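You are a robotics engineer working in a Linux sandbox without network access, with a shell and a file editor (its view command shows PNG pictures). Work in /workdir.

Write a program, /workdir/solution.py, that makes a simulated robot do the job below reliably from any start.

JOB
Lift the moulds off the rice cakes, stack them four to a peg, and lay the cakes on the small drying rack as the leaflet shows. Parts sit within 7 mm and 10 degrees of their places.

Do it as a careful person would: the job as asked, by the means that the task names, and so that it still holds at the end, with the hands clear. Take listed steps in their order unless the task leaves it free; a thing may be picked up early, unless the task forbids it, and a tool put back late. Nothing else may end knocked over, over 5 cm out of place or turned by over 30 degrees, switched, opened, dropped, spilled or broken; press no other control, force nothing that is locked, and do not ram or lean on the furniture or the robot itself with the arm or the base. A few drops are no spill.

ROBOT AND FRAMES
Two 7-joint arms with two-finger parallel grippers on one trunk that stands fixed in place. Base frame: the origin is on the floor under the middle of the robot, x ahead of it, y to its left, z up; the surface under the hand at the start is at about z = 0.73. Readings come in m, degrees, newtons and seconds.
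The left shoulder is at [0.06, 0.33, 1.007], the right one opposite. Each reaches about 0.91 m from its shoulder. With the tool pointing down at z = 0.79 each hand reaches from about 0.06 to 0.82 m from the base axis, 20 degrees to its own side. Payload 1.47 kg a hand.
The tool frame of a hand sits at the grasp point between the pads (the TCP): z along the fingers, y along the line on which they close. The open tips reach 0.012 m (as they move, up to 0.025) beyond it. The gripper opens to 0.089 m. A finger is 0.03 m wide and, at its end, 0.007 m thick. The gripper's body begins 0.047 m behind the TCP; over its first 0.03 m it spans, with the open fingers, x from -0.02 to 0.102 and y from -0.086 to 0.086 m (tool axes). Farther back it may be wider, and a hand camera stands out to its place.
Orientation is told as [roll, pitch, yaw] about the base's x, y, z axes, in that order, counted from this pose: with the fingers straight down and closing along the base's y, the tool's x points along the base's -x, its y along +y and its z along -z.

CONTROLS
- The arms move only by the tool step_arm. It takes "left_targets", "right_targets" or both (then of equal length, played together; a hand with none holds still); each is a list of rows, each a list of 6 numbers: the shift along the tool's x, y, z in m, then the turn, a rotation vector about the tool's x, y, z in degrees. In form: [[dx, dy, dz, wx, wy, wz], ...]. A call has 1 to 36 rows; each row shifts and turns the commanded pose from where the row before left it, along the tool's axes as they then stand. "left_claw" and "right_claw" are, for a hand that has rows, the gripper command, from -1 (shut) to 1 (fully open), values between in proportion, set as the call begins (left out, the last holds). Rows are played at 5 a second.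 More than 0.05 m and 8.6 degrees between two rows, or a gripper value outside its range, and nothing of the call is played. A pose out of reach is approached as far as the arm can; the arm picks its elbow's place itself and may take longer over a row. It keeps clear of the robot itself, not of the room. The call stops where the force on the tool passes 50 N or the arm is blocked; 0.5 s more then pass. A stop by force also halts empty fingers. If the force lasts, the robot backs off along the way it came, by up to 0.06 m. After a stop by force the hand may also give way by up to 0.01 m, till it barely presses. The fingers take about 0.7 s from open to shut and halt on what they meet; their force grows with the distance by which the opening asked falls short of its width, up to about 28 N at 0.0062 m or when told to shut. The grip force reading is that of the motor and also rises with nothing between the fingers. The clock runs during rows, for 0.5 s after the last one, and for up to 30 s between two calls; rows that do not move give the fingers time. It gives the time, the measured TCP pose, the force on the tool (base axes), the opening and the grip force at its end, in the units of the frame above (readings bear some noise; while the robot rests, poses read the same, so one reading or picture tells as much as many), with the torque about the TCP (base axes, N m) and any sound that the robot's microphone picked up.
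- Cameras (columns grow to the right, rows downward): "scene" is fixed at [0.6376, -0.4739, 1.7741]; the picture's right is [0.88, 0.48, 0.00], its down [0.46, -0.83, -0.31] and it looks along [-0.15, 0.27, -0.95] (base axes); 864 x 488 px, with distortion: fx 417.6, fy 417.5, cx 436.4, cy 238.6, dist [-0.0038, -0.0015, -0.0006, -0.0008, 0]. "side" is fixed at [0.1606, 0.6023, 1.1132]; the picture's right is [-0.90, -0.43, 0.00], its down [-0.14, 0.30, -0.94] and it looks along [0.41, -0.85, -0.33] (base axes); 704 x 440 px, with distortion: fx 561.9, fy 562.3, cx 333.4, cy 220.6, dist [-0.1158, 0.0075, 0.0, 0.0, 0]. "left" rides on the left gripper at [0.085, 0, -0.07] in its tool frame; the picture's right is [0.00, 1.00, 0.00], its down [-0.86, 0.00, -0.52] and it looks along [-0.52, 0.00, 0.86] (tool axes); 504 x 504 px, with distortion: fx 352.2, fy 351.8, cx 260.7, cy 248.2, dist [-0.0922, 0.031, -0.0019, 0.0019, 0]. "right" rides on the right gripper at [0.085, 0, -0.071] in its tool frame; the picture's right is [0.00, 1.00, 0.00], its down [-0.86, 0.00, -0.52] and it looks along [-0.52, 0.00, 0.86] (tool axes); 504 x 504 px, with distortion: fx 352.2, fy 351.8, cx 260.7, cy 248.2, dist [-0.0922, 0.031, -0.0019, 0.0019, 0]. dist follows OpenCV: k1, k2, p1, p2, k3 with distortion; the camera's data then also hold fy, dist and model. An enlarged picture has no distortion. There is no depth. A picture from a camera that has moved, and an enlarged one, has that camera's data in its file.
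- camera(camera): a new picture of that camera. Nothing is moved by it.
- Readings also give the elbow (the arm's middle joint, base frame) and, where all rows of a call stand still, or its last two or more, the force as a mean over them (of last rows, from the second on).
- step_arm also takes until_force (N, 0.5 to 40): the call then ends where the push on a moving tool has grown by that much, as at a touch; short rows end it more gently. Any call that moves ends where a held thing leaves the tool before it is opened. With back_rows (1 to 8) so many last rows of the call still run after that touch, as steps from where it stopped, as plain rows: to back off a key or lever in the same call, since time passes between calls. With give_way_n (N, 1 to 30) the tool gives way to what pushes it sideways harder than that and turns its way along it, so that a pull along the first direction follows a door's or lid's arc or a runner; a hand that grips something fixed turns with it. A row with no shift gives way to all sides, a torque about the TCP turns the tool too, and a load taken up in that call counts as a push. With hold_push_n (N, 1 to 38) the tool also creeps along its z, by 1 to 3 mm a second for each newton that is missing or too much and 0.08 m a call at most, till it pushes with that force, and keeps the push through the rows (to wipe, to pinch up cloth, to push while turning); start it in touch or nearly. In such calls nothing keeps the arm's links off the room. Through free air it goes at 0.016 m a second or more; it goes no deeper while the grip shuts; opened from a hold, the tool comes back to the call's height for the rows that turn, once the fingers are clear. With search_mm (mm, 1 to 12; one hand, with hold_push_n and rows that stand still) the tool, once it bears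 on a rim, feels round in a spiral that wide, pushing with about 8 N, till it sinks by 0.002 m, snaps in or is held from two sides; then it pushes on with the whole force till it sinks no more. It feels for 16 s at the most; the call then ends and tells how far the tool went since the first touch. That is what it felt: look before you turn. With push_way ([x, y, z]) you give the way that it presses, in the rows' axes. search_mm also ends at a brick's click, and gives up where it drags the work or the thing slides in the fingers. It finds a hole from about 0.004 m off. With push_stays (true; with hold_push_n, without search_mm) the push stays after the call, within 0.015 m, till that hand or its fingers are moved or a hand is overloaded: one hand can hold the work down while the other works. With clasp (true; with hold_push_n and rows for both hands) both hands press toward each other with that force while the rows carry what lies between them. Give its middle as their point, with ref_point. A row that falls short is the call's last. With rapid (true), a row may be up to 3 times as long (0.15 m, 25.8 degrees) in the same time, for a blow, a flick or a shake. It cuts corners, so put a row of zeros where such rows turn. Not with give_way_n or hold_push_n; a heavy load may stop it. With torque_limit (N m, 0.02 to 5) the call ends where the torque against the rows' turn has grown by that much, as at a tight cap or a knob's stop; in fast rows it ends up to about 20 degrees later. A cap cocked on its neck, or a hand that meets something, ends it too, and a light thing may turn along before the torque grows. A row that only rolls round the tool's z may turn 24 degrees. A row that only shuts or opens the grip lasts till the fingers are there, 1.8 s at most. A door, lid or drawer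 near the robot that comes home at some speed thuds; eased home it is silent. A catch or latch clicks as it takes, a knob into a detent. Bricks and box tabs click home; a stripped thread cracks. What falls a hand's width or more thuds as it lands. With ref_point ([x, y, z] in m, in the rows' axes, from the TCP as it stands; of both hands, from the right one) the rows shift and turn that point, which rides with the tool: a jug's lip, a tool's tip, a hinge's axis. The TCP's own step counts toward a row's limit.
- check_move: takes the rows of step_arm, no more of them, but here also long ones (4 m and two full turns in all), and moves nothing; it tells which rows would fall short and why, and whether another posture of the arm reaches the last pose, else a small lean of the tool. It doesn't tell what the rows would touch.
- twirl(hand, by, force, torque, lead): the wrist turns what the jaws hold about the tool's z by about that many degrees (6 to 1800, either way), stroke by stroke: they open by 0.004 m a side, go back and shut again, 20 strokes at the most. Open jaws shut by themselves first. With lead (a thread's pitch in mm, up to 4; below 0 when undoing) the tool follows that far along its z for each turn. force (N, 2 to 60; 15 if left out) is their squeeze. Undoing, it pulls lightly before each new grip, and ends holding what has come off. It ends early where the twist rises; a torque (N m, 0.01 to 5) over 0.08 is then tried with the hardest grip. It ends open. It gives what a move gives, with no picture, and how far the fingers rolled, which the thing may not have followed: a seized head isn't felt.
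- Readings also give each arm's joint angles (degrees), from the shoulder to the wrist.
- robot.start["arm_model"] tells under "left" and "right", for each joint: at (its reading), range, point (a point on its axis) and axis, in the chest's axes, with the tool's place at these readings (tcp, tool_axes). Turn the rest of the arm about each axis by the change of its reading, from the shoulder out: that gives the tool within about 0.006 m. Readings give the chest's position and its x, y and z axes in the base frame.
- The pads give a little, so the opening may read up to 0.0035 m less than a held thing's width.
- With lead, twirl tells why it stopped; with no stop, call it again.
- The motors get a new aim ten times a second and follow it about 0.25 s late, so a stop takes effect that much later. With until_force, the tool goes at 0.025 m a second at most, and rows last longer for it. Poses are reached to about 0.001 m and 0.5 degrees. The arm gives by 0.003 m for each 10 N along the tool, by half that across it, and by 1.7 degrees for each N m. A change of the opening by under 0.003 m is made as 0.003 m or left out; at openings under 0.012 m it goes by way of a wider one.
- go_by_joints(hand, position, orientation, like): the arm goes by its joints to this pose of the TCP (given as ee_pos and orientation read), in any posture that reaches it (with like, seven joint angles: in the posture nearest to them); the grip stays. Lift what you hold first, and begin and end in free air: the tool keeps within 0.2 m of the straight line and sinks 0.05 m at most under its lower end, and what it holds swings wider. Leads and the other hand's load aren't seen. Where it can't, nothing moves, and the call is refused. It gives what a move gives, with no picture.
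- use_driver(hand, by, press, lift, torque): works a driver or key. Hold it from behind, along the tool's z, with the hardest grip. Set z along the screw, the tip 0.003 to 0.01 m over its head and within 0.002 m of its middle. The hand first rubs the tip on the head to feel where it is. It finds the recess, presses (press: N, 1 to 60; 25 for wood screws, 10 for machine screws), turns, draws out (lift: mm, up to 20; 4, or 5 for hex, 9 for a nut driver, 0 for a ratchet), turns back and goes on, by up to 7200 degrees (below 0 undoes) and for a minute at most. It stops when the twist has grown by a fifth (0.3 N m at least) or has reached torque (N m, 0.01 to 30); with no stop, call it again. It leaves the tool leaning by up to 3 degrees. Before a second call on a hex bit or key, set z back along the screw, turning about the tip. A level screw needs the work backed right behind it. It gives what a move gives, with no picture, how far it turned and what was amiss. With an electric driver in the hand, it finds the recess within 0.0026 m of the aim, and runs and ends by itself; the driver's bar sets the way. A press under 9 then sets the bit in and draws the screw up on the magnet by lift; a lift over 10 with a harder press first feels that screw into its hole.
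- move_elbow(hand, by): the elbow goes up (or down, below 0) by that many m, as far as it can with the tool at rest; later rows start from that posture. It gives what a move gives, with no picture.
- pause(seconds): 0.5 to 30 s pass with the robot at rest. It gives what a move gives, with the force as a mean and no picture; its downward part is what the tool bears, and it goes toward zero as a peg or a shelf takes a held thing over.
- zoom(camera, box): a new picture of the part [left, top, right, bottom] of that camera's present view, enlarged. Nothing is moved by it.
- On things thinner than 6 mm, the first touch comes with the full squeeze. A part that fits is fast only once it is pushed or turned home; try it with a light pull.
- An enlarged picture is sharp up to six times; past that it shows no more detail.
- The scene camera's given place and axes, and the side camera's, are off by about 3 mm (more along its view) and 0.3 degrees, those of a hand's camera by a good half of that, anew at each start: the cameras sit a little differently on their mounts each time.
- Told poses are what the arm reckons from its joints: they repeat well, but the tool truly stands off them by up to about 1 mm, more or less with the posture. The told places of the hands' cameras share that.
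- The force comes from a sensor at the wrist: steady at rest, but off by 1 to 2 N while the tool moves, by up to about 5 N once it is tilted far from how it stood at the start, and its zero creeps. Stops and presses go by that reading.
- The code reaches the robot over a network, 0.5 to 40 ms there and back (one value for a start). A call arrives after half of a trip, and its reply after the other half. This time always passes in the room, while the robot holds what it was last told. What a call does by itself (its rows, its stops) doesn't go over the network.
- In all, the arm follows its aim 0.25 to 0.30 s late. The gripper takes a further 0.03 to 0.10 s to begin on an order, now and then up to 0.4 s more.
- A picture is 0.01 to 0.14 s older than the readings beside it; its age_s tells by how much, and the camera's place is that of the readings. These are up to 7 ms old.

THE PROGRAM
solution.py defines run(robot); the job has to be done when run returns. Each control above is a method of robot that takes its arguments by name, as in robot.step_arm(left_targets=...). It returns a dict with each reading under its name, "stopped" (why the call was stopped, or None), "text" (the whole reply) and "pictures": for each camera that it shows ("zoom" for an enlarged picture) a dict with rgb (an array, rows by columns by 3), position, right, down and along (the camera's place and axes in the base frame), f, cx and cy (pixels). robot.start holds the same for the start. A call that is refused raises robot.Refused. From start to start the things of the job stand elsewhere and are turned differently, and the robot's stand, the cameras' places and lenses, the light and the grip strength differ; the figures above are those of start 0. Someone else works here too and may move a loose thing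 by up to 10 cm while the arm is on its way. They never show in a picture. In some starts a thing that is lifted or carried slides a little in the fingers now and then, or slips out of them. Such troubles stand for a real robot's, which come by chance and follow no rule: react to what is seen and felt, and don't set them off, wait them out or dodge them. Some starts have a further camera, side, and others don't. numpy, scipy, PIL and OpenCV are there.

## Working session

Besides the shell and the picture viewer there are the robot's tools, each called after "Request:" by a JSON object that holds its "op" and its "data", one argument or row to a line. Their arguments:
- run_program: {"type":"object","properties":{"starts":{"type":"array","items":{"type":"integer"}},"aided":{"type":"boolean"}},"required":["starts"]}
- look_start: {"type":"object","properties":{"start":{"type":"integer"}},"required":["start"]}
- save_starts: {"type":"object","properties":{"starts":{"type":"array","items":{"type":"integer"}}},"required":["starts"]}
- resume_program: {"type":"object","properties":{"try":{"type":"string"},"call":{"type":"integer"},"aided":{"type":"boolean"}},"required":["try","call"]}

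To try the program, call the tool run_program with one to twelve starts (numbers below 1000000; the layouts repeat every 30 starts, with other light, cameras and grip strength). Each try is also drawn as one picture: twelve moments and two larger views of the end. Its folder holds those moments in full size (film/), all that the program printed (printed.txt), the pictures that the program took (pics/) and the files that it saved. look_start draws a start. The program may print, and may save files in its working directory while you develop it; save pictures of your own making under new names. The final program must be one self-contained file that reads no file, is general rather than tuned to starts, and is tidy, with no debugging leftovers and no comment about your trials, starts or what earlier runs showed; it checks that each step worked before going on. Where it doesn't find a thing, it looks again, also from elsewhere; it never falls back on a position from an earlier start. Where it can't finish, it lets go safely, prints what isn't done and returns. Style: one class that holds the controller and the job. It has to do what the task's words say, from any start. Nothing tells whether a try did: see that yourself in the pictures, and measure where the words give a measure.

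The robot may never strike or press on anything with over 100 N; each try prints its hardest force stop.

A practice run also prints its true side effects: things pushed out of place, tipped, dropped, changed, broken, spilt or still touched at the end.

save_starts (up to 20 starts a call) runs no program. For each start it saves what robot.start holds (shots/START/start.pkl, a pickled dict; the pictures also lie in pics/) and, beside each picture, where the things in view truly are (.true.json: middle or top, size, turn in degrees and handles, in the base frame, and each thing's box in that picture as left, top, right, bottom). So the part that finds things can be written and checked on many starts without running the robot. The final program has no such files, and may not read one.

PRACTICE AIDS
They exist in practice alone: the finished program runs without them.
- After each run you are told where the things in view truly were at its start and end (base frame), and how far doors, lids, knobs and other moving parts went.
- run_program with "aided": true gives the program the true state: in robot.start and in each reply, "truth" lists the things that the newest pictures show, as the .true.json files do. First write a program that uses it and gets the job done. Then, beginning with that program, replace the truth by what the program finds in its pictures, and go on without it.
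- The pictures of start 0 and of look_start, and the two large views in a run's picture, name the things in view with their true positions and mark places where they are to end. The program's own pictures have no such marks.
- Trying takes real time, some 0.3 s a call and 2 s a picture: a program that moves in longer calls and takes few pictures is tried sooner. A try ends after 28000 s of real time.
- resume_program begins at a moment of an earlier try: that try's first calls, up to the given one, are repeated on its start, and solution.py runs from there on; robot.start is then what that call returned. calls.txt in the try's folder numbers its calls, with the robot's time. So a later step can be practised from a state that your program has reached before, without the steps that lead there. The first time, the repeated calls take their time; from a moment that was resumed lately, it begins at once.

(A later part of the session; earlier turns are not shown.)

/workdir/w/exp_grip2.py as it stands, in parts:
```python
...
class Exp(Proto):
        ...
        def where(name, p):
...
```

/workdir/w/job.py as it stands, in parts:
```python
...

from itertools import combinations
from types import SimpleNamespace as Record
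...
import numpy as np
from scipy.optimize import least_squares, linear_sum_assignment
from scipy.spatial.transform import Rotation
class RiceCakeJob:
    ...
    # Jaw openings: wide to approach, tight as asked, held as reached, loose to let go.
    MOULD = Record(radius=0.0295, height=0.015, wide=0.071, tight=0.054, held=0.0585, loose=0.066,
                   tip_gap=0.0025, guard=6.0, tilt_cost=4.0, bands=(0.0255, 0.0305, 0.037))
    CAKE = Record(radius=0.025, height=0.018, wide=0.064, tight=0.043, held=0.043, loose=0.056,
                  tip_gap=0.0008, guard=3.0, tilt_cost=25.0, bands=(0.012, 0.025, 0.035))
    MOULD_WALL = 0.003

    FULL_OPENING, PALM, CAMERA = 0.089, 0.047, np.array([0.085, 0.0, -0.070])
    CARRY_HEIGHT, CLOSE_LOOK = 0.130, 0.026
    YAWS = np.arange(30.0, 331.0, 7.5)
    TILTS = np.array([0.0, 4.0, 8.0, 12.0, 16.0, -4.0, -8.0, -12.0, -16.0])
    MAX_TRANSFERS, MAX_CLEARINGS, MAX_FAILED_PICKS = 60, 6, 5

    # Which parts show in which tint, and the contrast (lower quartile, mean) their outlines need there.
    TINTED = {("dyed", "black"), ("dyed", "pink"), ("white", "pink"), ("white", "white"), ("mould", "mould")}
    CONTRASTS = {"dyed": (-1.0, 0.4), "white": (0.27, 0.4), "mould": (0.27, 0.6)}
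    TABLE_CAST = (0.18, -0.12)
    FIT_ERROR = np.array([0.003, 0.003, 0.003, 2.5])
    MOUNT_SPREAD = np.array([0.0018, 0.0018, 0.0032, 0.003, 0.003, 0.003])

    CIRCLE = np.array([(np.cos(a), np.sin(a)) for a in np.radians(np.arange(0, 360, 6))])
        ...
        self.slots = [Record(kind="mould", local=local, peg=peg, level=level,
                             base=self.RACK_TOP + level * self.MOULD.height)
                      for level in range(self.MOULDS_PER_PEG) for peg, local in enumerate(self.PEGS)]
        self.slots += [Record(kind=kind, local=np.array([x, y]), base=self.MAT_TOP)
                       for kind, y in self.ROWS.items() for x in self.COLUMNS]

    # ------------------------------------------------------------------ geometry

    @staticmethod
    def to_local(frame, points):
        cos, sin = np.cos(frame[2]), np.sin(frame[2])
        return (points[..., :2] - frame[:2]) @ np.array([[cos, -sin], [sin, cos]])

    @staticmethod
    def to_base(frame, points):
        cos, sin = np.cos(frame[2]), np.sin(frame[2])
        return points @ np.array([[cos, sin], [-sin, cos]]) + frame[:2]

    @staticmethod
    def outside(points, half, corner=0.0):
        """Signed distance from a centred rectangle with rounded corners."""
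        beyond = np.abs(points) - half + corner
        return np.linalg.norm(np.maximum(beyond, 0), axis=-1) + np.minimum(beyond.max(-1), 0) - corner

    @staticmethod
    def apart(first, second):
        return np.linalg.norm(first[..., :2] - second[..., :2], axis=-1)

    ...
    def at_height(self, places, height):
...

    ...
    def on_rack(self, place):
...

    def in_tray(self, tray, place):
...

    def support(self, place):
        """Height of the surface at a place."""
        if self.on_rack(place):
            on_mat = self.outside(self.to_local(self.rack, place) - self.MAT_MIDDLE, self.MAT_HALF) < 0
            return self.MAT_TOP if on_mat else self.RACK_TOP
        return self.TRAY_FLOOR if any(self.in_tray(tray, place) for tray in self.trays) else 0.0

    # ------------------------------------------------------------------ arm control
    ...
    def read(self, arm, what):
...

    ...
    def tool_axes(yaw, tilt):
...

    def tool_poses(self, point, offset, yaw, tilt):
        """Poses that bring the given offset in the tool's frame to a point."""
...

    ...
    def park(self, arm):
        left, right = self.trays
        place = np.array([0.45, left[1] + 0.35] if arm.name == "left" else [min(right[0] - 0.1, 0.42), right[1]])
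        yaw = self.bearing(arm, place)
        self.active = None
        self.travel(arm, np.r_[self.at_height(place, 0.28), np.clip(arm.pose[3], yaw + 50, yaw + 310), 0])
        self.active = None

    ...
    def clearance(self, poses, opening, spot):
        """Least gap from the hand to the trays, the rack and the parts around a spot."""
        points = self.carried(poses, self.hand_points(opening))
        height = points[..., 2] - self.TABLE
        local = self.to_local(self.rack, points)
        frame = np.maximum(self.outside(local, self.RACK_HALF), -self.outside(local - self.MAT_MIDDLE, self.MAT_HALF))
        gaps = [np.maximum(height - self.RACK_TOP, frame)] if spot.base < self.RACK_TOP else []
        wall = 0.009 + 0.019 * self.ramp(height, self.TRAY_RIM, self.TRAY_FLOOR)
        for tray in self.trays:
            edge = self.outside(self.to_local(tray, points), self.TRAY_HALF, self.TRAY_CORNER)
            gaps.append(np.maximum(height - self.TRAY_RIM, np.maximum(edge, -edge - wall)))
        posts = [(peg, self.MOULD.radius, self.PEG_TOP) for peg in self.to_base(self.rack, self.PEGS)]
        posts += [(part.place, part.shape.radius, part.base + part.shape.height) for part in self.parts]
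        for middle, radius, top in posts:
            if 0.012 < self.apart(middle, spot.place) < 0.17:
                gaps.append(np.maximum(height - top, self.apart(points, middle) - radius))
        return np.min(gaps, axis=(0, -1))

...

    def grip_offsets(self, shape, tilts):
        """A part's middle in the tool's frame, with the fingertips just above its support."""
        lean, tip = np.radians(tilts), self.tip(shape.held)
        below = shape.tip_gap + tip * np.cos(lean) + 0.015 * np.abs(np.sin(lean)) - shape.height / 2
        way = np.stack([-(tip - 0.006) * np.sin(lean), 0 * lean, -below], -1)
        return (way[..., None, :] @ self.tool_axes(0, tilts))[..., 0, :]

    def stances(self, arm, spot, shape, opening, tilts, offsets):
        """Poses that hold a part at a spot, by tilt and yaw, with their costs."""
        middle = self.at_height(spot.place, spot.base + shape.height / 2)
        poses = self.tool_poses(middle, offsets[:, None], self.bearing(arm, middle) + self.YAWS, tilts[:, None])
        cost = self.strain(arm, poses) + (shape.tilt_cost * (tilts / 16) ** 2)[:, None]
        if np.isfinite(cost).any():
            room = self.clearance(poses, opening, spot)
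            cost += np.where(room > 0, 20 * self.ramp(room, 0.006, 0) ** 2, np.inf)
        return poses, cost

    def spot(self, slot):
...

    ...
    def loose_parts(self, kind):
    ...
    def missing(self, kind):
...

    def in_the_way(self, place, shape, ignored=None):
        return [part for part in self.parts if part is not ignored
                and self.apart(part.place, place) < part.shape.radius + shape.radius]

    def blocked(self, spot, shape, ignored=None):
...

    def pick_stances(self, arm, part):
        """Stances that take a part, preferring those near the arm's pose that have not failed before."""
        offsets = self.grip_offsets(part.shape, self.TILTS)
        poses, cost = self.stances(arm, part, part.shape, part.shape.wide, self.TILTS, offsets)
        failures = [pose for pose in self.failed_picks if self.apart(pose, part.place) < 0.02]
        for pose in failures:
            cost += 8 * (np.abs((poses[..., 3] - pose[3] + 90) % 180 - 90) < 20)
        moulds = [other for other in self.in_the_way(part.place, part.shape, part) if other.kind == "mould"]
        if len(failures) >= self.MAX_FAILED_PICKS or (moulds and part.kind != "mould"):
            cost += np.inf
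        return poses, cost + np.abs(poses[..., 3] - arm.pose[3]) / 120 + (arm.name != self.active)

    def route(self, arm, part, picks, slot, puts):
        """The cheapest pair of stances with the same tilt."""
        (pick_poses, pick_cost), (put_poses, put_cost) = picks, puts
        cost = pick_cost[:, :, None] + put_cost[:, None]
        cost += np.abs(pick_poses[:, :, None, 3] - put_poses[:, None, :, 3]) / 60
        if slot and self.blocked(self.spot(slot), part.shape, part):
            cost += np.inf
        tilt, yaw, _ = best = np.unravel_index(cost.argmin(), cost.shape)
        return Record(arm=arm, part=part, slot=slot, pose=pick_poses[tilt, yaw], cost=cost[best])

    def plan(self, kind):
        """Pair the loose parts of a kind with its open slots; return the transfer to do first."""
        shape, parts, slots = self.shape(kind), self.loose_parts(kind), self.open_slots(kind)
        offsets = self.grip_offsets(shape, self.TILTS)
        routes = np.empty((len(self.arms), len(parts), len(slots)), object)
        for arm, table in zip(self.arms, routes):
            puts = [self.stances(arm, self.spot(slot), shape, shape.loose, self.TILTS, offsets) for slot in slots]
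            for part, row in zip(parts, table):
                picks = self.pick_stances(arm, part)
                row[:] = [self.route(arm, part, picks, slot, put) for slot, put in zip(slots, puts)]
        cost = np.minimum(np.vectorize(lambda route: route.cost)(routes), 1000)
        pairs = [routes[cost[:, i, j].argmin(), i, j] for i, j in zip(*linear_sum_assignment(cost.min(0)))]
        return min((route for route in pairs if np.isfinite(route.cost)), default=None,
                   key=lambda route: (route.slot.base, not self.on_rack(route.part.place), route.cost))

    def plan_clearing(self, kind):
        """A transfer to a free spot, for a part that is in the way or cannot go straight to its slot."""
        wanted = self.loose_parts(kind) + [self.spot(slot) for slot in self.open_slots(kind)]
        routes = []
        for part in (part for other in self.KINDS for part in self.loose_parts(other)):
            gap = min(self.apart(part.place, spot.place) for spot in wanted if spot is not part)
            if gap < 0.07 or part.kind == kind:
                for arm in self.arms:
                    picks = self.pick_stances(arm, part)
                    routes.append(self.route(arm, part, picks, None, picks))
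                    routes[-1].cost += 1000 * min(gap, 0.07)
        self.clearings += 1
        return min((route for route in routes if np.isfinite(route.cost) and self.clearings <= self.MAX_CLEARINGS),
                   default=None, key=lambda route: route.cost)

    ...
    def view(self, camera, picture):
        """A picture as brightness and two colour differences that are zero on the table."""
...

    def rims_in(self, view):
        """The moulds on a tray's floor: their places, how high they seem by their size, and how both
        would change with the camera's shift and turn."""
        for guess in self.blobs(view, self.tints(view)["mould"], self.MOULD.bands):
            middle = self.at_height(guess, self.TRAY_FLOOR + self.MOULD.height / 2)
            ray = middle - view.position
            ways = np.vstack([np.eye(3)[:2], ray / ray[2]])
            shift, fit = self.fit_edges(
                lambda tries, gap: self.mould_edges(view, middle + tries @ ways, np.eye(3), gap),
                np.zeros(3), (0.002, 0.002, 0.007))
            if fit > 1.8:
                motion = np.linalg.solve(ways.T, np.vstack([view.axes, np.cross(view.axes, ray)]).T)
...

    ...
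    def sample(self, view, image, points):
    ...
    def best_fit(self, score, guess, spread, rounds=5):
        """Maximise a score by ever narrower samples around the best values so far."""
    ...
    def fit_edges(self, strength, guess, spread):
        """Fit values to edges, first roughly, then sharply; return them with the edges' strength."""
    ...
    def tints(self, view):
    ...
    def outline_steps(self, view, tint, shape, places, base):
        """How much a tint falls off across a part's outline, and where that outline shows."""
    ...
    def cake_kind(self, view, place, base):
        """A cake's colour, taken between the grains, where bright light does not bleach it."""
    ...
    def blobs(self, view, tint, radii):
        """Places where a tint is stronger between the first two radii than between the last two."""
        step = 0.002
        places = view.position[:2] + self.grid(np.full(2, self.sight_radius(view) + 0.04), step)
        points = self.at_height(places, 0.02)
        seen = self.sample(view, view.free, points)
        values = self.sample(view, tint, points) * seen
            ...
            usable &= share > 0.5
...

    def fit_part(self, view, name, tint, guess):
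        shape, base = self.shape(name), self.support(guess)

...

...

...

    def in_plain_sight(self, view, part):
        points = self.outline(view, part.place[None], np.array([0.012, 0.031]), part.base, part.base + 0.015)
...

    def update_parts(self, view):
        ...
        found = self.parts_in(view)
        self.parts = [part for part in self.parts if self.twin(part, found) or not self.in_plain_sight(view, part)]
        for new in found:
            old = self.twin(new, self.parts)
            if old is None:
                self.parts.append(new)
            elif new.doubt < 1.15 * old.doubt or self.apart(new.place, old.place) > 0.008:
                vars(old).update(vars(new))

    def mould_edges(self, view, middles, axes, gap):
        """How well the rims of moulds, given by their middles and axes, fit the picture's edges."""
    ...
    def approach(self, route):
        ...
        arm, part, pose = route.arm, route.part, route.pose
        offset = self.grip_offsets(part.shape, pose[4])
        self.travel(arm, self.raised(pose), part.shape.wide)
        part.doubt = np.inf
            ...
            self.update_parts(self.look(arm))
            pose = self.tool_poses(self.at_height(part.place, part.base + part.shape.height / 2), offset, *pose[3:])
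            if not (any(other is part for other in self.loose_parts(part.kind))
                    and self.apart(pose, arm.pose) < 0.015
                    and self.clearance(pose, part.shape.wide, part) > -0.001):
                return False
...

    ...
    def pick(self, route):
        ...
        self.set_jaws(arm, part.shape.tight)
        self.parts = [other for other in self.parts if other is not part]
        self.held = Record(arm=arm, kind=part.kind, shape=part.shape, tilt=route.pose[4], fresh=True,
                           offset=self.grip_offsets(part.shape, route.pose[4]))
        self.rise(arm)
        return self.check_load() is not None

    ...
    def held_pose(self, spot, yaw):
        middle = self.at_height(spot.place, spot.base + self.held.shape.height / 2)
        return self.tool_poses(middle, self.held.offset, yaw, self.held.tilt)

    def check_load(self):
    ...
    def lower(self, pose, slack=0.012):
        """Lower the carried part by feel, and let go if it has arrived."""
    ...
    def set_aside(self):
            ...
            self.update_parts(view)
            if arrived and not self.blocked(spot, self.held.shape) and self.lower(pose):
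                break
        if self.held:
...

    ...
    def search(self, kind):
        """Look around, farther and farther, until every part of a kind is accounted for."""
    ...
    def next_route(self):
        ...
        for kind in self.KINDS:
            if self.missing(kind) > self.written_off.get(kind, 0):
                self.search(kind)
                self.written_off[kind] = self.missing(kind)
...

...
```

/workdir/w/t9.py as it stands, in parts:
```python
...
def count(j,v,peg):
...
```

View /tmp/a.png

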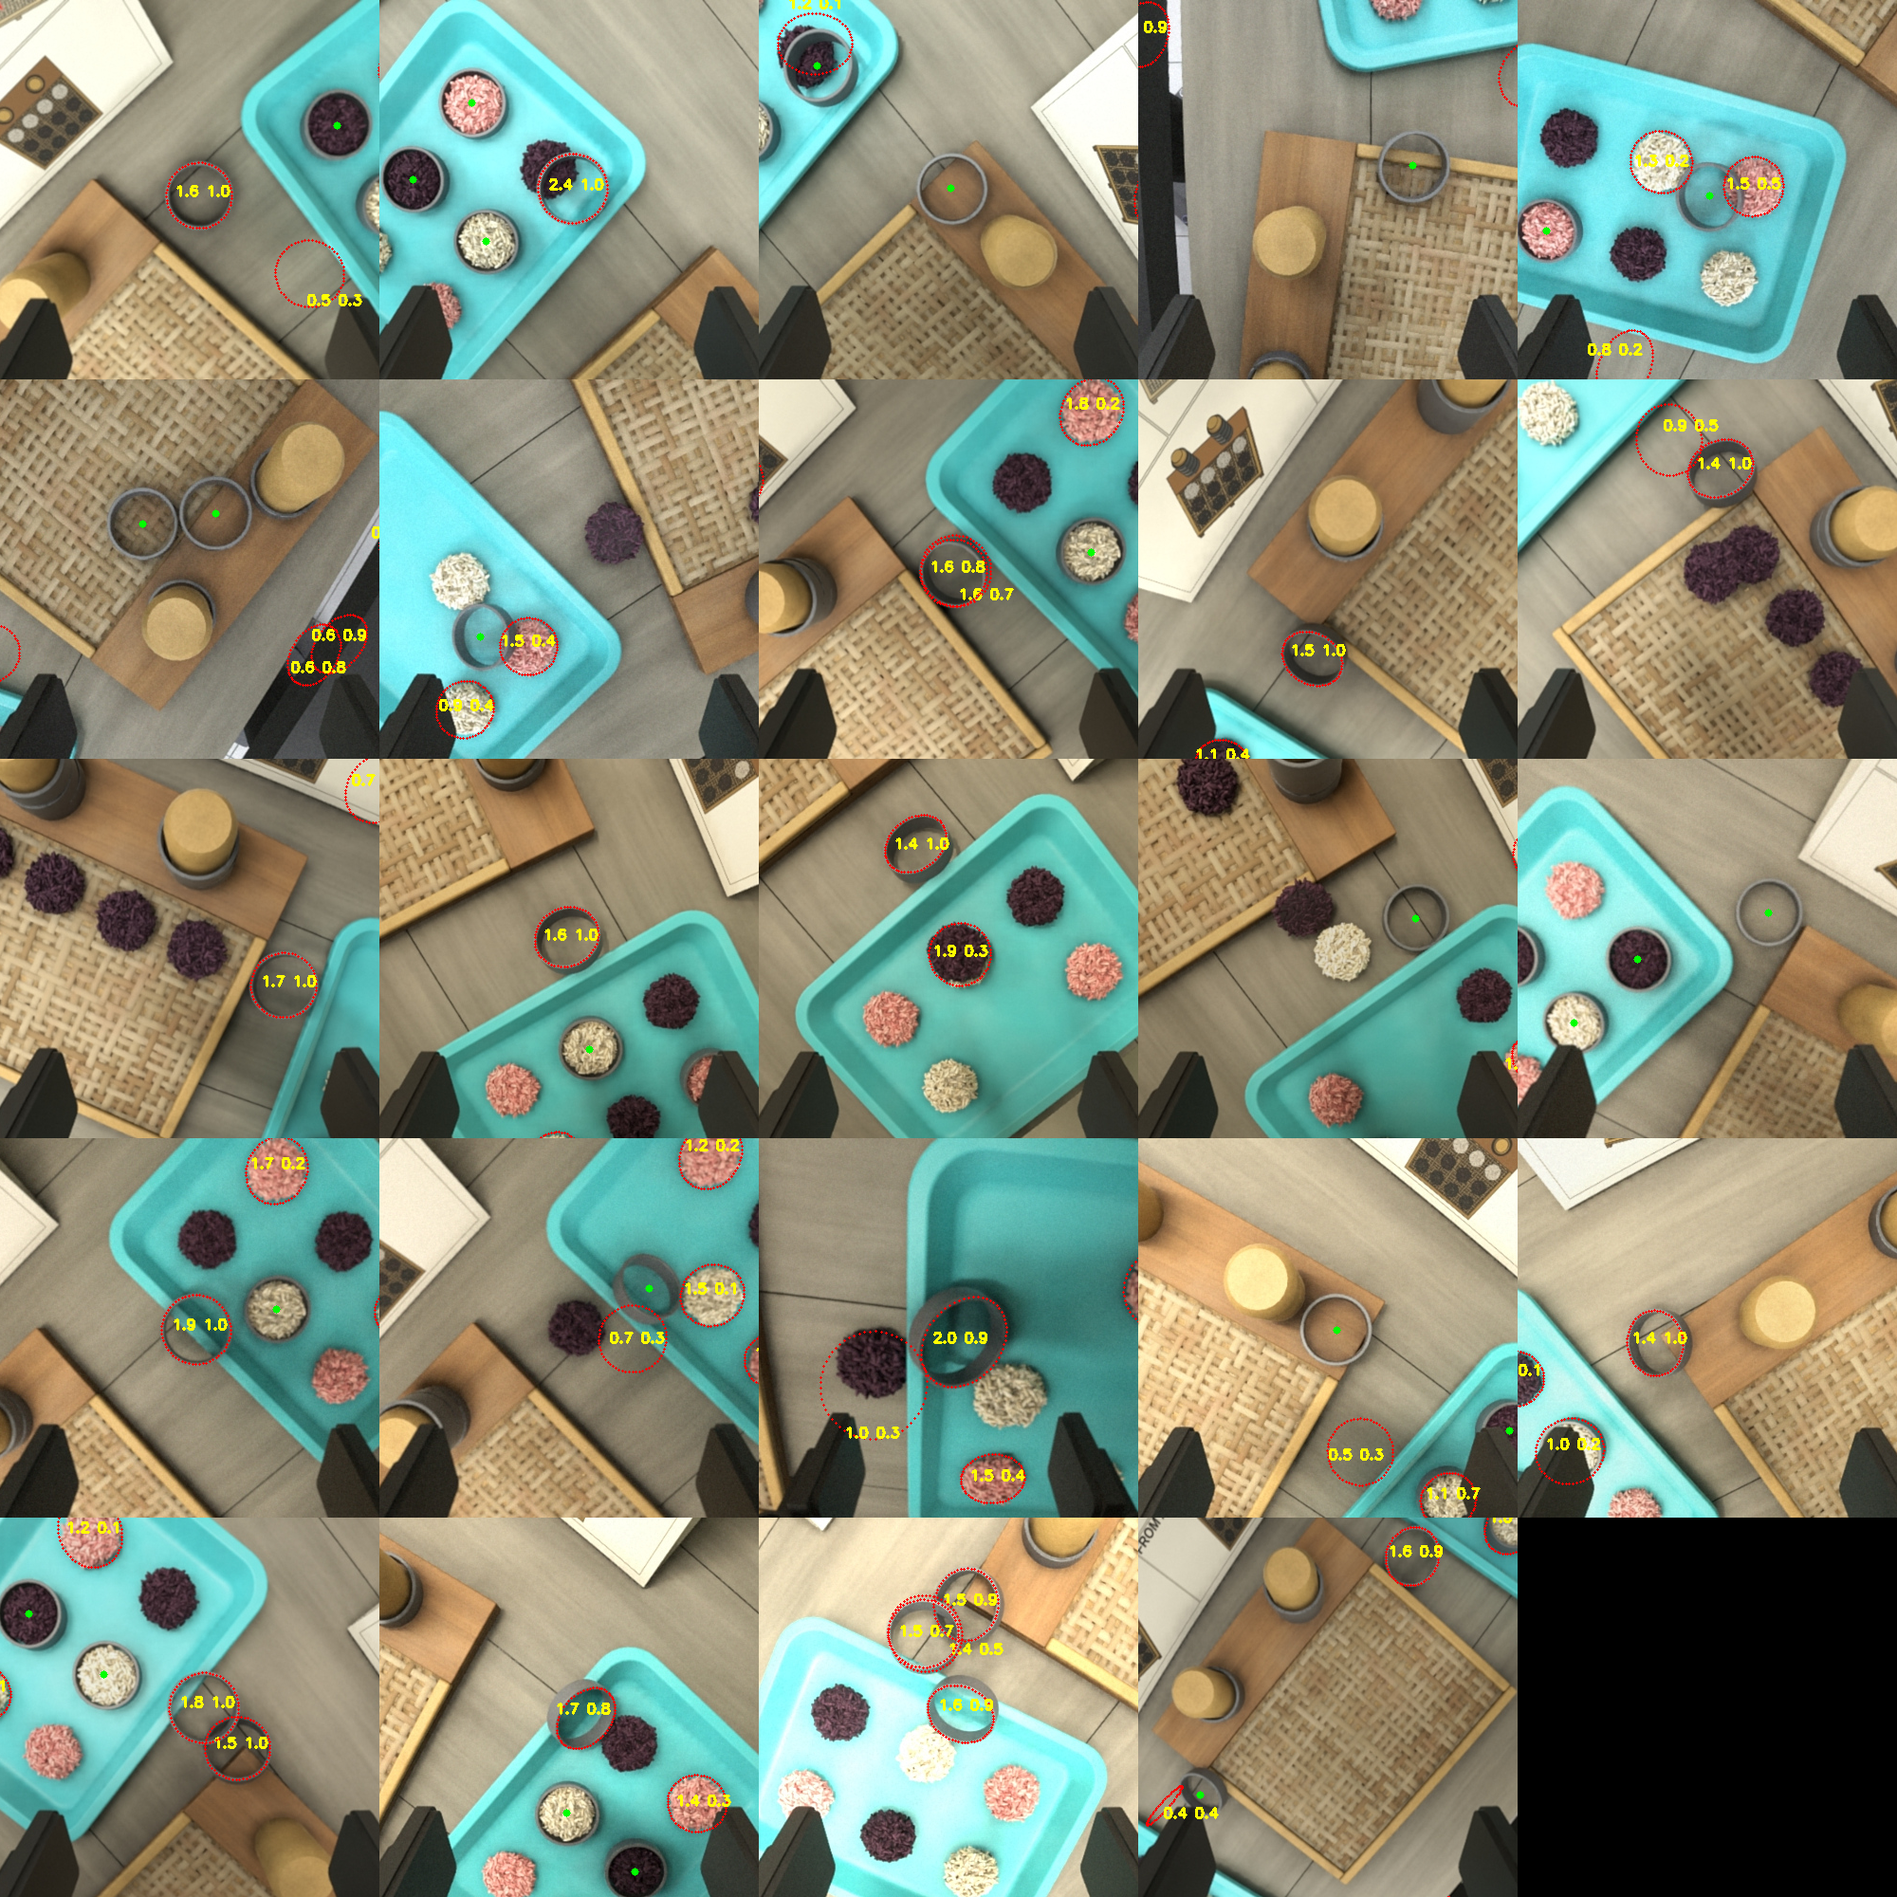

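```bash
cd /workdir/w; python3 -c "
import cv2
for f in ['leaf.png','leaf_c.png','leaf_s.png']: print(f, cv2.imread(f).shape)"; ls /workdir/runs/01[34]*/leaf.png 2>/dev/null | head -20; cat /workdir/start0/pics/000_scene.json | head -50
```

```text
leaf.png (1900, 3100, 3)
leaf_c.png (1000, 1660, 3)
leaf_s.png (950, 1550, 3)
/workdir/runs/013_start10/leaf.png
/workdir/runs/013_start11/leaf.png
/workdir/runs/013_start12/leaf.png
/workdir/runs/013_start13/leaf.png
/workdir/runs/013_start14/leaf.png
/workdir/runs/013_start15/leaf.png
/workdir/runs/013_start16/leaf.png
/workdir/runs/013_start9/leaf.png
{"position": [0.6376, -0.4739, 1.7741], "right": [0.8753, 0.4836, 0.0], "down": [0.4604, -0.8334, -0.3058], "along": [-0.1479, 0.2677, -0.9521], "f": 417.6, "cx": 436.4, "cy": 238.6, "fy": 417.5, "dist": [-0.0038, -0.0015, -0.0006, -0.0008, 0], "model": "radial", "age_s": 0.032}
```

View /workdir/w/leaf_s.png

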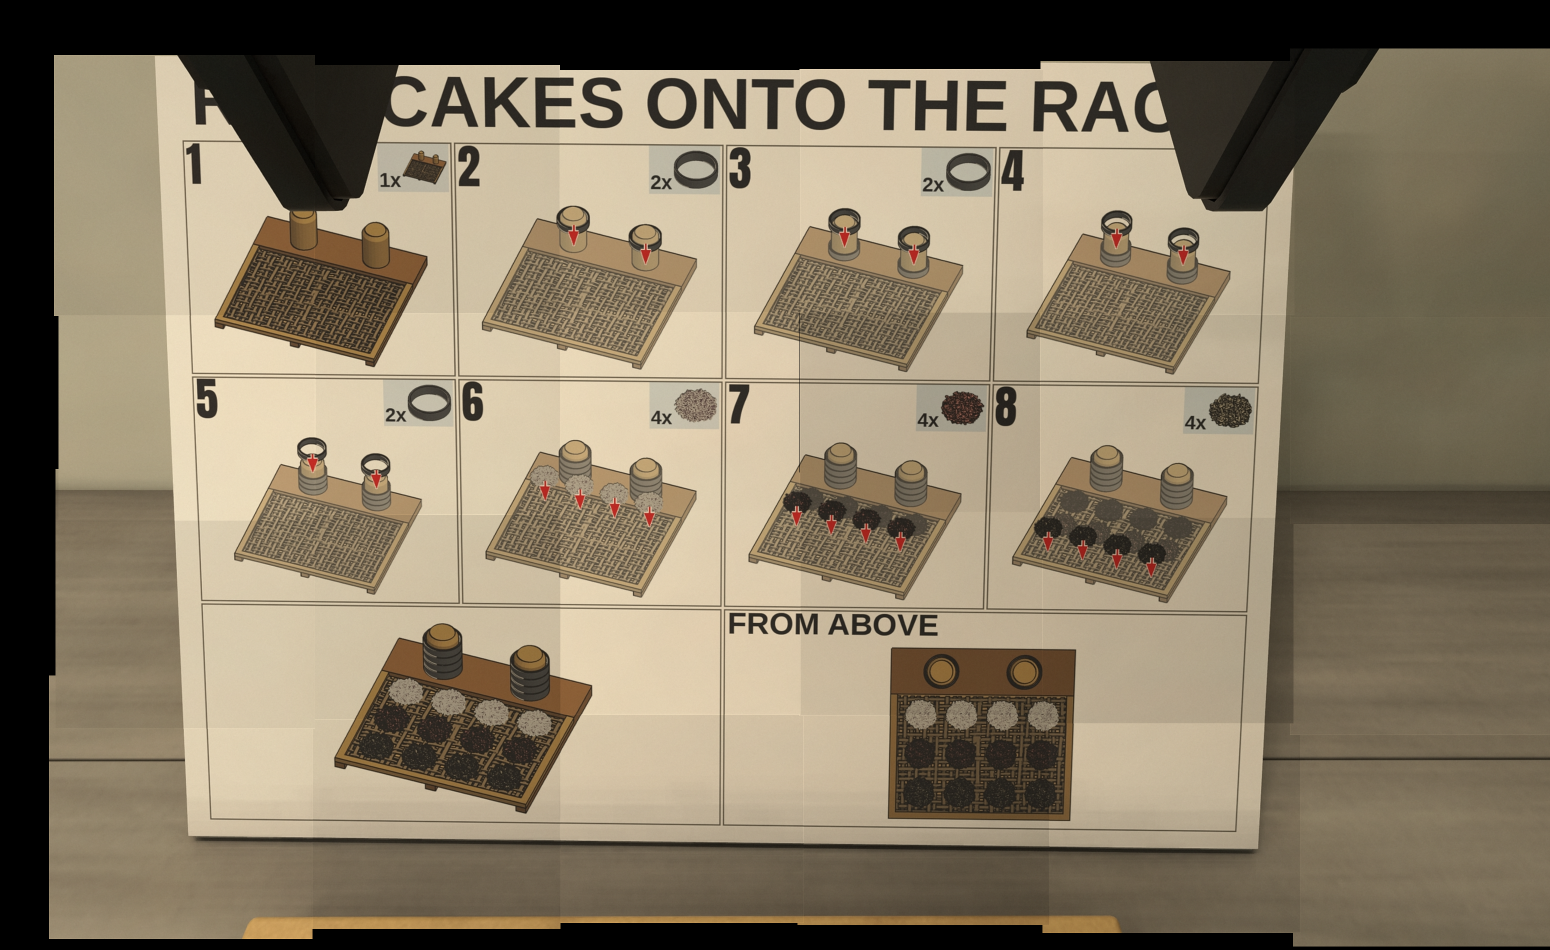

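```bash
cd /workdir/w; python3 -c "
import cv2,numpy as np
a=cv2.imread('leaf.png')
c=[a[y:y+100,x:x+120] for x,y in ((1330,760),(1865,768),(2400,772))]
cv2.imwrite('/tmp/icons.png',np.hstack([cv2.resize(k,None,fx=5,fy=5,interpolation=cv2.INTER_CUBIC) for k in c]))"
```

```text
(no output)
```

View /tmp/icons.png

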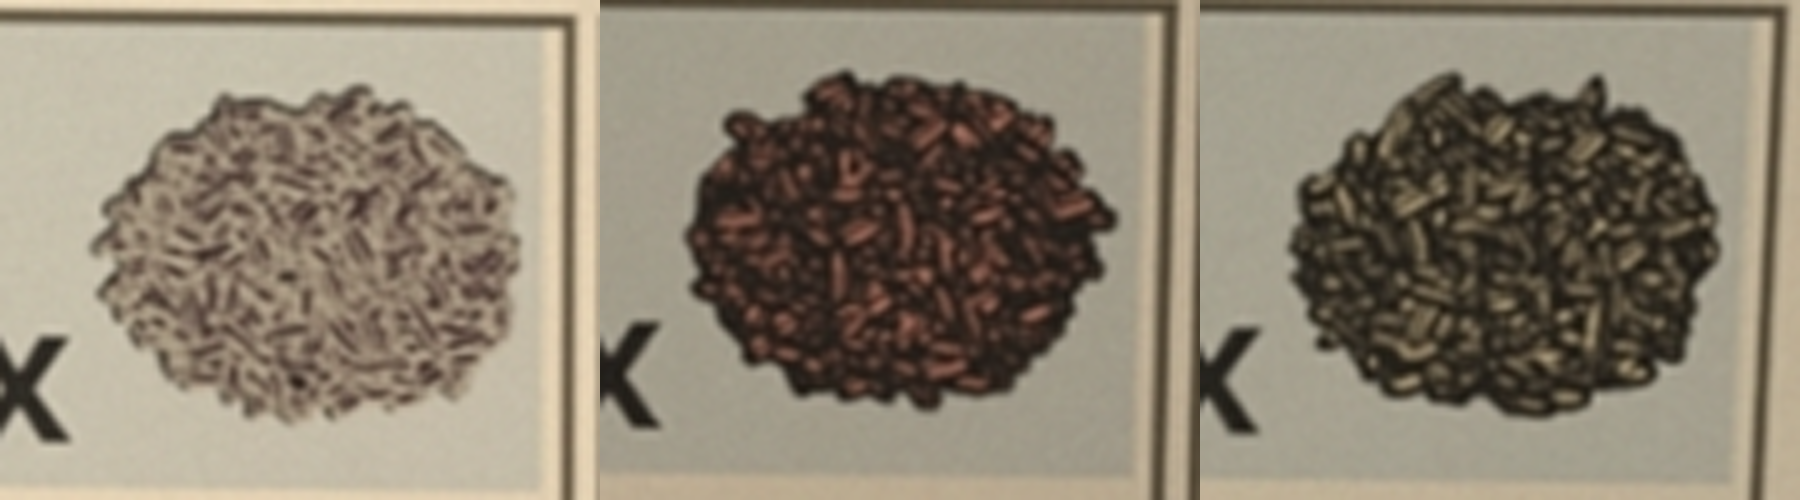

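```bash
cd /workdir/w; cmp job.py job_v3.py && python3 - <<'EOF'
s=open('job.py').read()
def rep(a,b,n=1):
    global s
    assert s.count(a)==n,(s.count(a),a)
    s=s.replace(a,b)
rep("import least_squares, linear_sum_assignment","import least_squares, linear_sum_assignment, linprog")
rep("""    MAX_TRANSFERS, MAX_CLEARINGS, MAX_FAILED_PICKS = 60, 6, 5
""","""    SHALLOWER_GRIPS = (0.0, 0.004, 0.008)
    MAX_TRANSFERS, MAX_CLEARINGS, MAX_FAILED_PICKS = 60, 12, 5
""")
rep('''    def support(self, place):
        """Height of the surface at a place."""
        if self.on_rack(place):
            on_mat = self.outside(self.to_local(self.rack, place) - self.MAT_MIDDLE, self.MAT_HALF) < 0
            return self.MAT_TOP if on_mat else self.RACK_TOP
        return self.TRAY_FLOOR if any(self.in_tray(tray, place) for tray in self.trays) else 0.0
''','''    def middle(self, spot, shape):
        return self.at_height(spot.place, spot.base + shape.height / 2)

    def support(self, places, cakes=()):
        """Height of the surface at places, counting the given cakes."""
        on_mat = self.outside(self.to_local(self.rack, places) - self.MAT_MIDDLE, self.MAT_HALF) < 0
        heights = [self.on_rack(places) * np.where(on_mat, self.MAT_TOP, self.RACK_TOP)]
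        for tray in self.trays:
            inward = -self.outside(self.to_local(tray, places), self.TRAY_HALF, self.TRAY_CORNER)
            heights.append(np.interp(inward, (0, 0.009, 0.028), (self.TRAY_RIM, self.TRAY_RIM, self.TRAY_FLOOR), 0))
        heights += [(self.apart(places, cake.place) < self.CAKE.radius) * (cake.base + self.CAKE.height)
                    for cake in cakes]
        return np.max(heights, 0)

    def rest(self, place, cakes):
        """Height and slope of the lowest plane on which a cake can lie at a place."""
        spokes = np.vstack([radius * self.CIRCLE[::5] for radius in (0.006, 0.013, 0.020)])
        plane = linprog((1, 0, 0), -np.c_[np.ones(len(spokes)), spokes], -self.support(place + spokes, cakes),
                        bounds=(None, None)).x
        return round(plane[0], 5), plane[1:]

    @staticmethod
    def sloped_axes(slopes):
        return Rotation.from_rotvec(slopes @ [[0, -1, 0], [1, 0, 0]]).as_matrix().swapaxes(-1, -2)
''')
rep("""        posts += [(part.place, part.shape.radius, part.base + part.shape.height) for part in self.parts]
""","""        posts += [(part.place, part.shape.radius, part.base + part.shape.height + 0.02 * np.linalg.norm(part.slope))
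                  for part in self.parts]
""")
rep('''    def grip_offsets(self, shape, tilts):
        """A part's middle in the tool's frame, with the fingertips just above its support."""
        lean, tip = np.radians(tilts), self.tip(shape.held)
        below = shape.tip_gap + tip * np.cos(lean) + 0.015 * np.abs(np.sin(lean)) - shape.height / 2
        way = np.stack([-(tip - 0.006) * np.sin(lean), 0 * lean, -below], -1)
        return (way[..., None, :] @ self.tool_axes(0, tilts))[..., 0, :]
''','''    def grip_offsets(self, shape, shallower=0.0):
        """A part's middle in the tool's frame, by tilt, with the fingertips just above its support."""
        lean, tip = np.radians(self.TILTS), self.tip(shape.held)
        below = shallower + shape.tip_gap + tip * np.cos(lean) + 0.015 * np.abs(np.sin(lean)) - shape.height / 2
        way = np.stack([-(tip - 0.006) * np.sin(lean), 0 * lean, -below], -1)
        return (way[:, None] @ self.tool_axes(0, self.TILTS))[:, 0]
''')
rep("""        middle = self.at_height(spot.place, spot.base + shape.height / 2)
        poses = self.tool_poses(middle, offsets""","""        middle = self.middle(spot, shape)
        poses = self.tool_poses(middle, offsets""")
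rep('''    def in_the_way(self, place, shape, ignored=None):''','''    def sought(self, kind):
        """Whether a part of a kind has gone missing, and so may have fallen anywhere."""
        return self.weave is not None and not self.held and self.missing(kind) > self.written_off.get(kind, 0)

    def in_the_way(self, place, shape, ignored=None):''')
rep('''    def pick_stances(self, arm, part):
        """Stances that take a part, preferring those near the arm's pose that have not failed before."""
        offsets = self.grip_offsets(part.shape, self.TILTS)
        poses, cost = self.stances(arm, part, part.shape, part.shape.wide, self.TILTS, offsets)
        failures = [pose for pose in self.failed_picks if self.apart(pose, part.place) < 0.02]
        for pose in failures:
            cost += 8 * (np.abs((poses[..., 3] - pose[3] + 90) % 180 - 90) < 20)
        moulds = [other for other in self.in_the_way(part.place, part.shape, part) if other.kind == "mould"]
        if len(failures) >= self.MAX_FAILED_PICKS or (moulds and part.kind != "mould"):
            cost += np.inf
''','''    def covered(self, part):
        """Whether another part lies on this one."""
        return any(other.askew and other.base > part.base + 0.003
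                   for other in self.in_the_way(part.place, part.shape, part))

    def pick_stances(self, arm, part, offsets):
        """Stances that take a part across its slope, preferring those near the arm's pose that have not failed."""
        poses, cost = self.stances(arm, part, part.shape, part.shape.wide, self.TILTS, offsets)
        cost += 400 * (self.tool_axes(poses[0, :, 3], 0)[:, :2, 1] @ part.slope) ** 2
        failures = [pose for pose in self.failed_picks if self.apart(pose, part.place) < 0.02]
        for pose in failures:
            cost += 8 * (np.abs((poses[..., 3] - pose[3] + 90) % 180 - 90) < 20)
        in_mould = any(other.kind == "mould" and not part.askew and part.kind != "mould"
                       for other in self.in_the_way(part.place, part.shape))
        if len(failures) >= self.MAX_FAILED_PICKS or in_mould or self.covered(part):
            cost += np.inf
''')
rep('''        if slot and self.blocked(self.spot(slot), part.shape, part):
            cost += np.inf
        tilt, yaw, _ = best = np.unravel_index(cost.argmin(), cost.shape)
        return Record(arm=arm, part=part, slot=slot, pose=pick_poses[tilt, yaw], cost=cost[best])
''','''        if slot and (part.askew or self.blocked(self.spot(slot), part.shape, part)):
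            cost += np.inf
        best = np.unravel_index(cost.argmin(), cost.shape)
        pose = pick_poses[best[:2]]
        offset = (self.middle(part, part.shape) - pose[:3]) @ self.tool_axes(*pose[3:])
        return Record(arm=arm, part=part, slot=slot, pose=pose, offset=offset, cost=cost[best])
''')
rep("""        offsets = self.grip_offsets(shape, self.TILTS)
        routes = np.empty""","""        offsets = self.grip_offsets(shape)
        routes = np.empty""")
rep("""                picks = self.pick_stances(arm, part)
                row[:]""","""                picks = self.pick_stances(arm, part, offsets)
                row[:]""")
rep('''        """A transfer to a free spot, for a part that is in the way or cannot go straight to its slot."""''',
    '''        """A transfer to a free spot, for a part that lies askew, is in the way or cannot go straight to its slot."""''')
rep("""                for arm in self.arms:
                    picks = self.pick_stances(arm, part)
                    routes.append(self.route(arm, part, picks, None, picks))
                    routes[-1].cost += 1000 * min(gap, 0.07)
""","""                for arm, shallower in product(self.arms, self.SHALLOWER_GRIPS):
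                    picks = self.pick_stances(arm, part, self.grip_offsets(part.shape, shallower))
                    routes.append(self.route(arm, part, picks, None, picks))
                    routes[-1].cost += 2000 * shallower + (0 if part.askew else 1000 * min(gap, 0.07))
""")
rep("from itertools import combinations","from itertools import combinations, product")
rep('''    def rims_in(self, view):''','''    @staticmethod
    def sight_ways(view, point):
        """The ways in which a point moves along x and y, and upward along its line of sight."""
        ray = point - view.position
        return np.vstack([np.eye(3)[:2], ray / ray[2]])

    def lifted(self, view, point, height):
        """The place at which the line of sight through a point passes a height."""
        return point[:2] + (self.TABLE + height - point[2]) * self.sight_ways(view, point)[2, :2]

    def rims_in(self, view):''')
rep("""            ray = middle - view.position
            ways = np.vstack([np.eye(3)[:2], ray / ray[2]])
""","""            ray, ways = middle - view.position, self.sight_ways(view, middle)
""")
rep("""        points = self.at_height(places, 0.02)
""","""        points = self.at_height(places, self.BLOB_HEIGHT)
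""")
rep("""    CARRY_HEIGHT, CLOSE_LOOK = 0.130, 0.026
""","""    CARRY_HEIGHT, CLOSE_LOOK, BLOB_HEIGHT = 0.130, 0.026, 0.020
""")
a=s.index("    def fit_part(self, view, name, tint, guess):"); b=s.index("    def in_plain_sight")
s=s[:a]+'''    def new_part(self, view, kind, place, base, slope, quality, fallen=False):
        askew = base > self.support(place) + 0.006 or np.linalg.norm(slope) > 0.15
        doubt = (view.position[2] - self.TABLE + self.apart(place, view.position)) / quality
        return Record(kind=kind, shape=self.shape(kind), place=place, base=base, slope=slope, askew=askew,
                      fallen=fallen, doubt=doubt)

    def fit_part(self, view, name, tint, guess):
        """Fit an outline to a blob. Only a part that has gone missing can have fallen on others."""
        kind = "mould" if name == "mould" else self.cake_kind(view, guess, self.support(guess))
        if (name, kind) not in self.TINTED:
            return None
        shape, known = self.shape(kind), self.twin(Record(kind=kind, place=guess), self.parts)
        if kind != "mould":
            level = known.base - 0.003 if known else np.inf if self.sought(kind) else 0
            base, slope = self.rest(guess, [part for part in self.parts if part.kind != "mould" and part.base < level])
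        elif known.fallen if known else self.sought(kind):
            return self.fit_fallen_mould(view, tint, guess)
        else:
            base, slope = self.support(guess), np.zeros(2)

        def score(places):
            steps, seen = self.outline_steps(view, tint, shape, places, base)
            return (np.clip(steps, -0.3, 1) * seen).sum(-1) / (seen.sum(-1) + 5)

        guess = self.lifted(view, self.at_height(guess, self.BLOB_HEIGHT), max(base + 0.005, self.BLOB_HEIGHT))
        place = self.best_fit(score, guess, (0.003, 0.003), 4)
        steps, seen = self.outline_steps(view, tint, shape, place[None], base)
        if seen.mean() < 0.6:
            return None
        least_quartile, least_mean = self.CONTRASTS[name]
        if np.percentile(steps[seen], 25) < least_quartile or steps[seen].mean() < least_mean:
            return None
        return self.new_part(view, kind, place, base, slope, seen.mean() ** 2)

    def fit_fallen_mould(self, view, tint, guess):
        """Fit the rims of a mould that may lie at any height and slope."""
        start, half = self.at_height(guess, self.BLOB_HEIGHT), self.MOULD.height / 2
        ways, fits = self.sight_ways(view, start), []

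        def strength(tries, gap):
            return self.mould_edges(view, start + tries[:, :3] @ ways, self.sloped_axes(tries[:, 3:]), gap)

        for slope in ((0, 0), *0.45 * self.CIRCLE[::10]):
            best, fit = self.fit_edges(strength, (0, 0, 0, *slope), (0.003, 0.003, 0.006, 0.15, 0.15))
            middle, axes = start + best[:3] @ ways, self.sloped_axes(best[3:])
            rim = middle + half * axes[2] + (self.MOULD.radius - self.MOULD_WALL / 2) * self.CIRCLE @ axes[:2]
            grey, lift = self.sample(view, tint, rim).mean(), middle[2] - half - self.TABLE - self.support(middle)
            if fit > 1.25 and grey > 0.6 and -0.008 < lift < 0.035:
                fits.append((fit * grey, middle, best[3:]))
        if not fits:
            return None
        quality, middle, slope = max(fits, key=lambda fit: fit[0])
        part = self.new_part(view, "mould", middle[:2], middle[2] - half - self.TABLE, slope, quality / 2, True)
        if not part.askew:
            part.base = self.support(part.place)
            part.place = self.lifted(view, middle, part.base + half)
        return part

    def parts_in(self, view):
        found = []
        for name, tint in self.tints(view).items():
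            for guess in self.blobs(view, tint, self.shape(name).bands):
                part = self.fit_part(view, name, tint, guess)
                if part and not self.twin(part, found):
                    found.append(part)
        return found

    def twin(self, part, others):
        return next((other for other in others
                     if other.kind == part.kind and self.apart(other.place, part.place) < 0.02), None)

'''+s[b:]
rep("""        self.parts = [part for part in self.parts if self.twin(part, found) or not self.in_plain_sight(view, part)]
        for new in found:
            old = self.twin(new, self.parts)
            if old is None:
                self.parts.append(new)
            elif new.doubt < 1.15 * old.doubt or self.apart(new.place, old.place) > 0.008:
                vars(old).update(vars(new))
""","""        gone = [part for part in self.parts if self.in_plain_sight(view, part) and not self.twin(part, found)]
        for new in found:
            old = self.twin(new, self.parts)
            if old is None:
                self.parts.append(new)
            elif new.doubt < 1.15 * old.doubt or self.apart(new.place, old.place) > 0.008:
                vars(old).update(vars(new))
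        self.forget([part for part in gone if not self.covered(part)])

    def forget(self, parts):
        self.parts = [part for part in self.parts if not any(part is other for other in parts)]
""")
rep("""        offset = self.grip_offsets(part.shape, pose[4])
        self.travel""","""        self.travel""")
rep("""            pose = self.tool_poses(self.at_height(part.place, part.base + part.shape.height / 2), offset, *pose[3:])
            if not (any(other is part for other in self.loose_parts(part.kind))
                    and self.apart(pose, arm.pose) < 0.015
""","""            pose = self.tool_poses(self.middle(part, part.shape), route.offset, *pose[3:])
            if not (any(other is part for other in self.loose_parts(part.kind))
                    and not (route.slot and part.askew)
                    and self.apart(pose, arm.pose) < 0.015
""")
rep("""        self.parts = [other for other in self.parts if other is not part]
        self.held = Record(arm=arm, kind=part.kind, shape=part.shape, tilt=route.pose[4], fresh=True,
                           offset=self.grip_offsets(part.shape, route.pose[4]))
""","""        self.forget(self.in_the_way(part.place, part.shape) if part.askew else [part])
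        self.held = Record(arm=arm, kind=part.kind, shape=part.shape, offset=route.offset, tilt=route.pose[4],
                           fresh=True)
""")
rep("""        middle = self.at_height(spot.place, spot.base + self.held.shape.height / 2)
        return self.tool_poses(middle, self.held.offset, yaw, self.held.tilt)
""","""        return self.tool_poses(self.middle(spot, self.held.shape), self.held.offset, yaw, self.held.tilt)
""")
rep("and self.lower(pose):\n                break","and self.lower(pose, 0.025):\n                break")
rep("""            if self.missing(kind) > self.written_off.get(kind, 0):
                self.search(kind)""","""            if self.sought(kind):
                self.search(kind)""")
open('job.py','w').write(s)
EOF
awk 'length>120' job.py; python3 -c "import job"; wc -l job.py; cat u9.py; cat data.py | head -40
```

```text
1249 job.py
from off import *
import glob
class V(J):
    def fit_part(s,view,name,tint,guess):
        r=super().fit_part(view,name,tint,guess)
        if r:
            st,se=s.outline_steps(view,tint,r.shape,r.place[None],r.base); r.f=[*np.percentile(st[se],[10,25,50]),st[se].mean(),se.mean()]
            if name=='mould':
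                inner=s.outline(view,r.place[None],np.array([.0278]),r.base+.015,r.base+.015); core=s.outline(view,r.place[None],np.array([.006,.012,.018]),r.base+.018,r.base+.018)
                r.f+=[s.sample(view,tint,inner)[0,0][se[0]].mean(),s.sample(view,tint,core).mean()]
        return r
R=[]
for d in sorted(glob.glob(f'/workdir/runs/013_start*'))[int(sys.argv[1])::2]:
    i=int(d.split('start')[1]); T=layouts.truth(i%30)
    for p in run_pics(d,('transfer','approach','look_over')):
        n=int(p['file'].split('/')[-1][:3])
        if n<7: continue
        j=V(Bot(start(i%30))); vars(j).update(p['state']); v=seen(j,p)
        for peg in j.to_base(j.rack,j.PEGS): j.hide_post(v,peg,j.MOULD.radius+.002,j.RACK_TOP,j.PEG_TOP)
        found=j.parts_in(v)
        for q in found:
            old=j.twin(q,j.parts)
            real=bool(old) and (q.kind!='mould' or min(j.apart(q.place,r) for r in T['rings'])<.015)
            if not real and q.kind!='mould': real=any(q.kind in t['name'] and j.apart(q.place,np.array(t['centre']))<.015 for t in p['truth']) or any(k==q.kind and j.apart(q.place,c)<.015 for k,c in T['cakes']) or j.on_rack(q.place)
            R.append((i,n,q.kind,real,q.place,q.f,v.position[2]-.73))
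        for q in j.parts:
            if j.in_plain_sight(v,q) and not j.twin(q,found) and not j.in_the_way(q.place,q.shape,q): print('miss',i,n,q.kind,q.place,round(v.position[2]-.73,2),flush=True)
pickle.dump(R,open(f'/tmp/R{sys.argv[1]}.pkl','wb'))
import os,pickle,glob,json,cv2,numpy as np
def run_pics(folder,tags=None):
    for f in sorted(glob.glob(folder+'/*.pkl')):
        p=pickle.load(open(f,'rb'))
        if tags and p['tag'] not in tags: continue
        p['rgb']=cv2.imread(f[:-3]+('png' if os.path.exists(f[:-3]+'png') else 'jpg'))[...,::-1].copy(); p['file']=f; yield p
def start_pics(i):
    s=pickle.load(open(f'/workdir/shots/{i}/start.pkl','rb'))
    for c,p in s['pictures'].items():
        yield dict(p,cur=s,hand=c,truth=json.load(open(f'/workdir/shots/{i}/pics/000_{c}.true.json'))['things'],tag='start',file=f'{i}_{c}')
```

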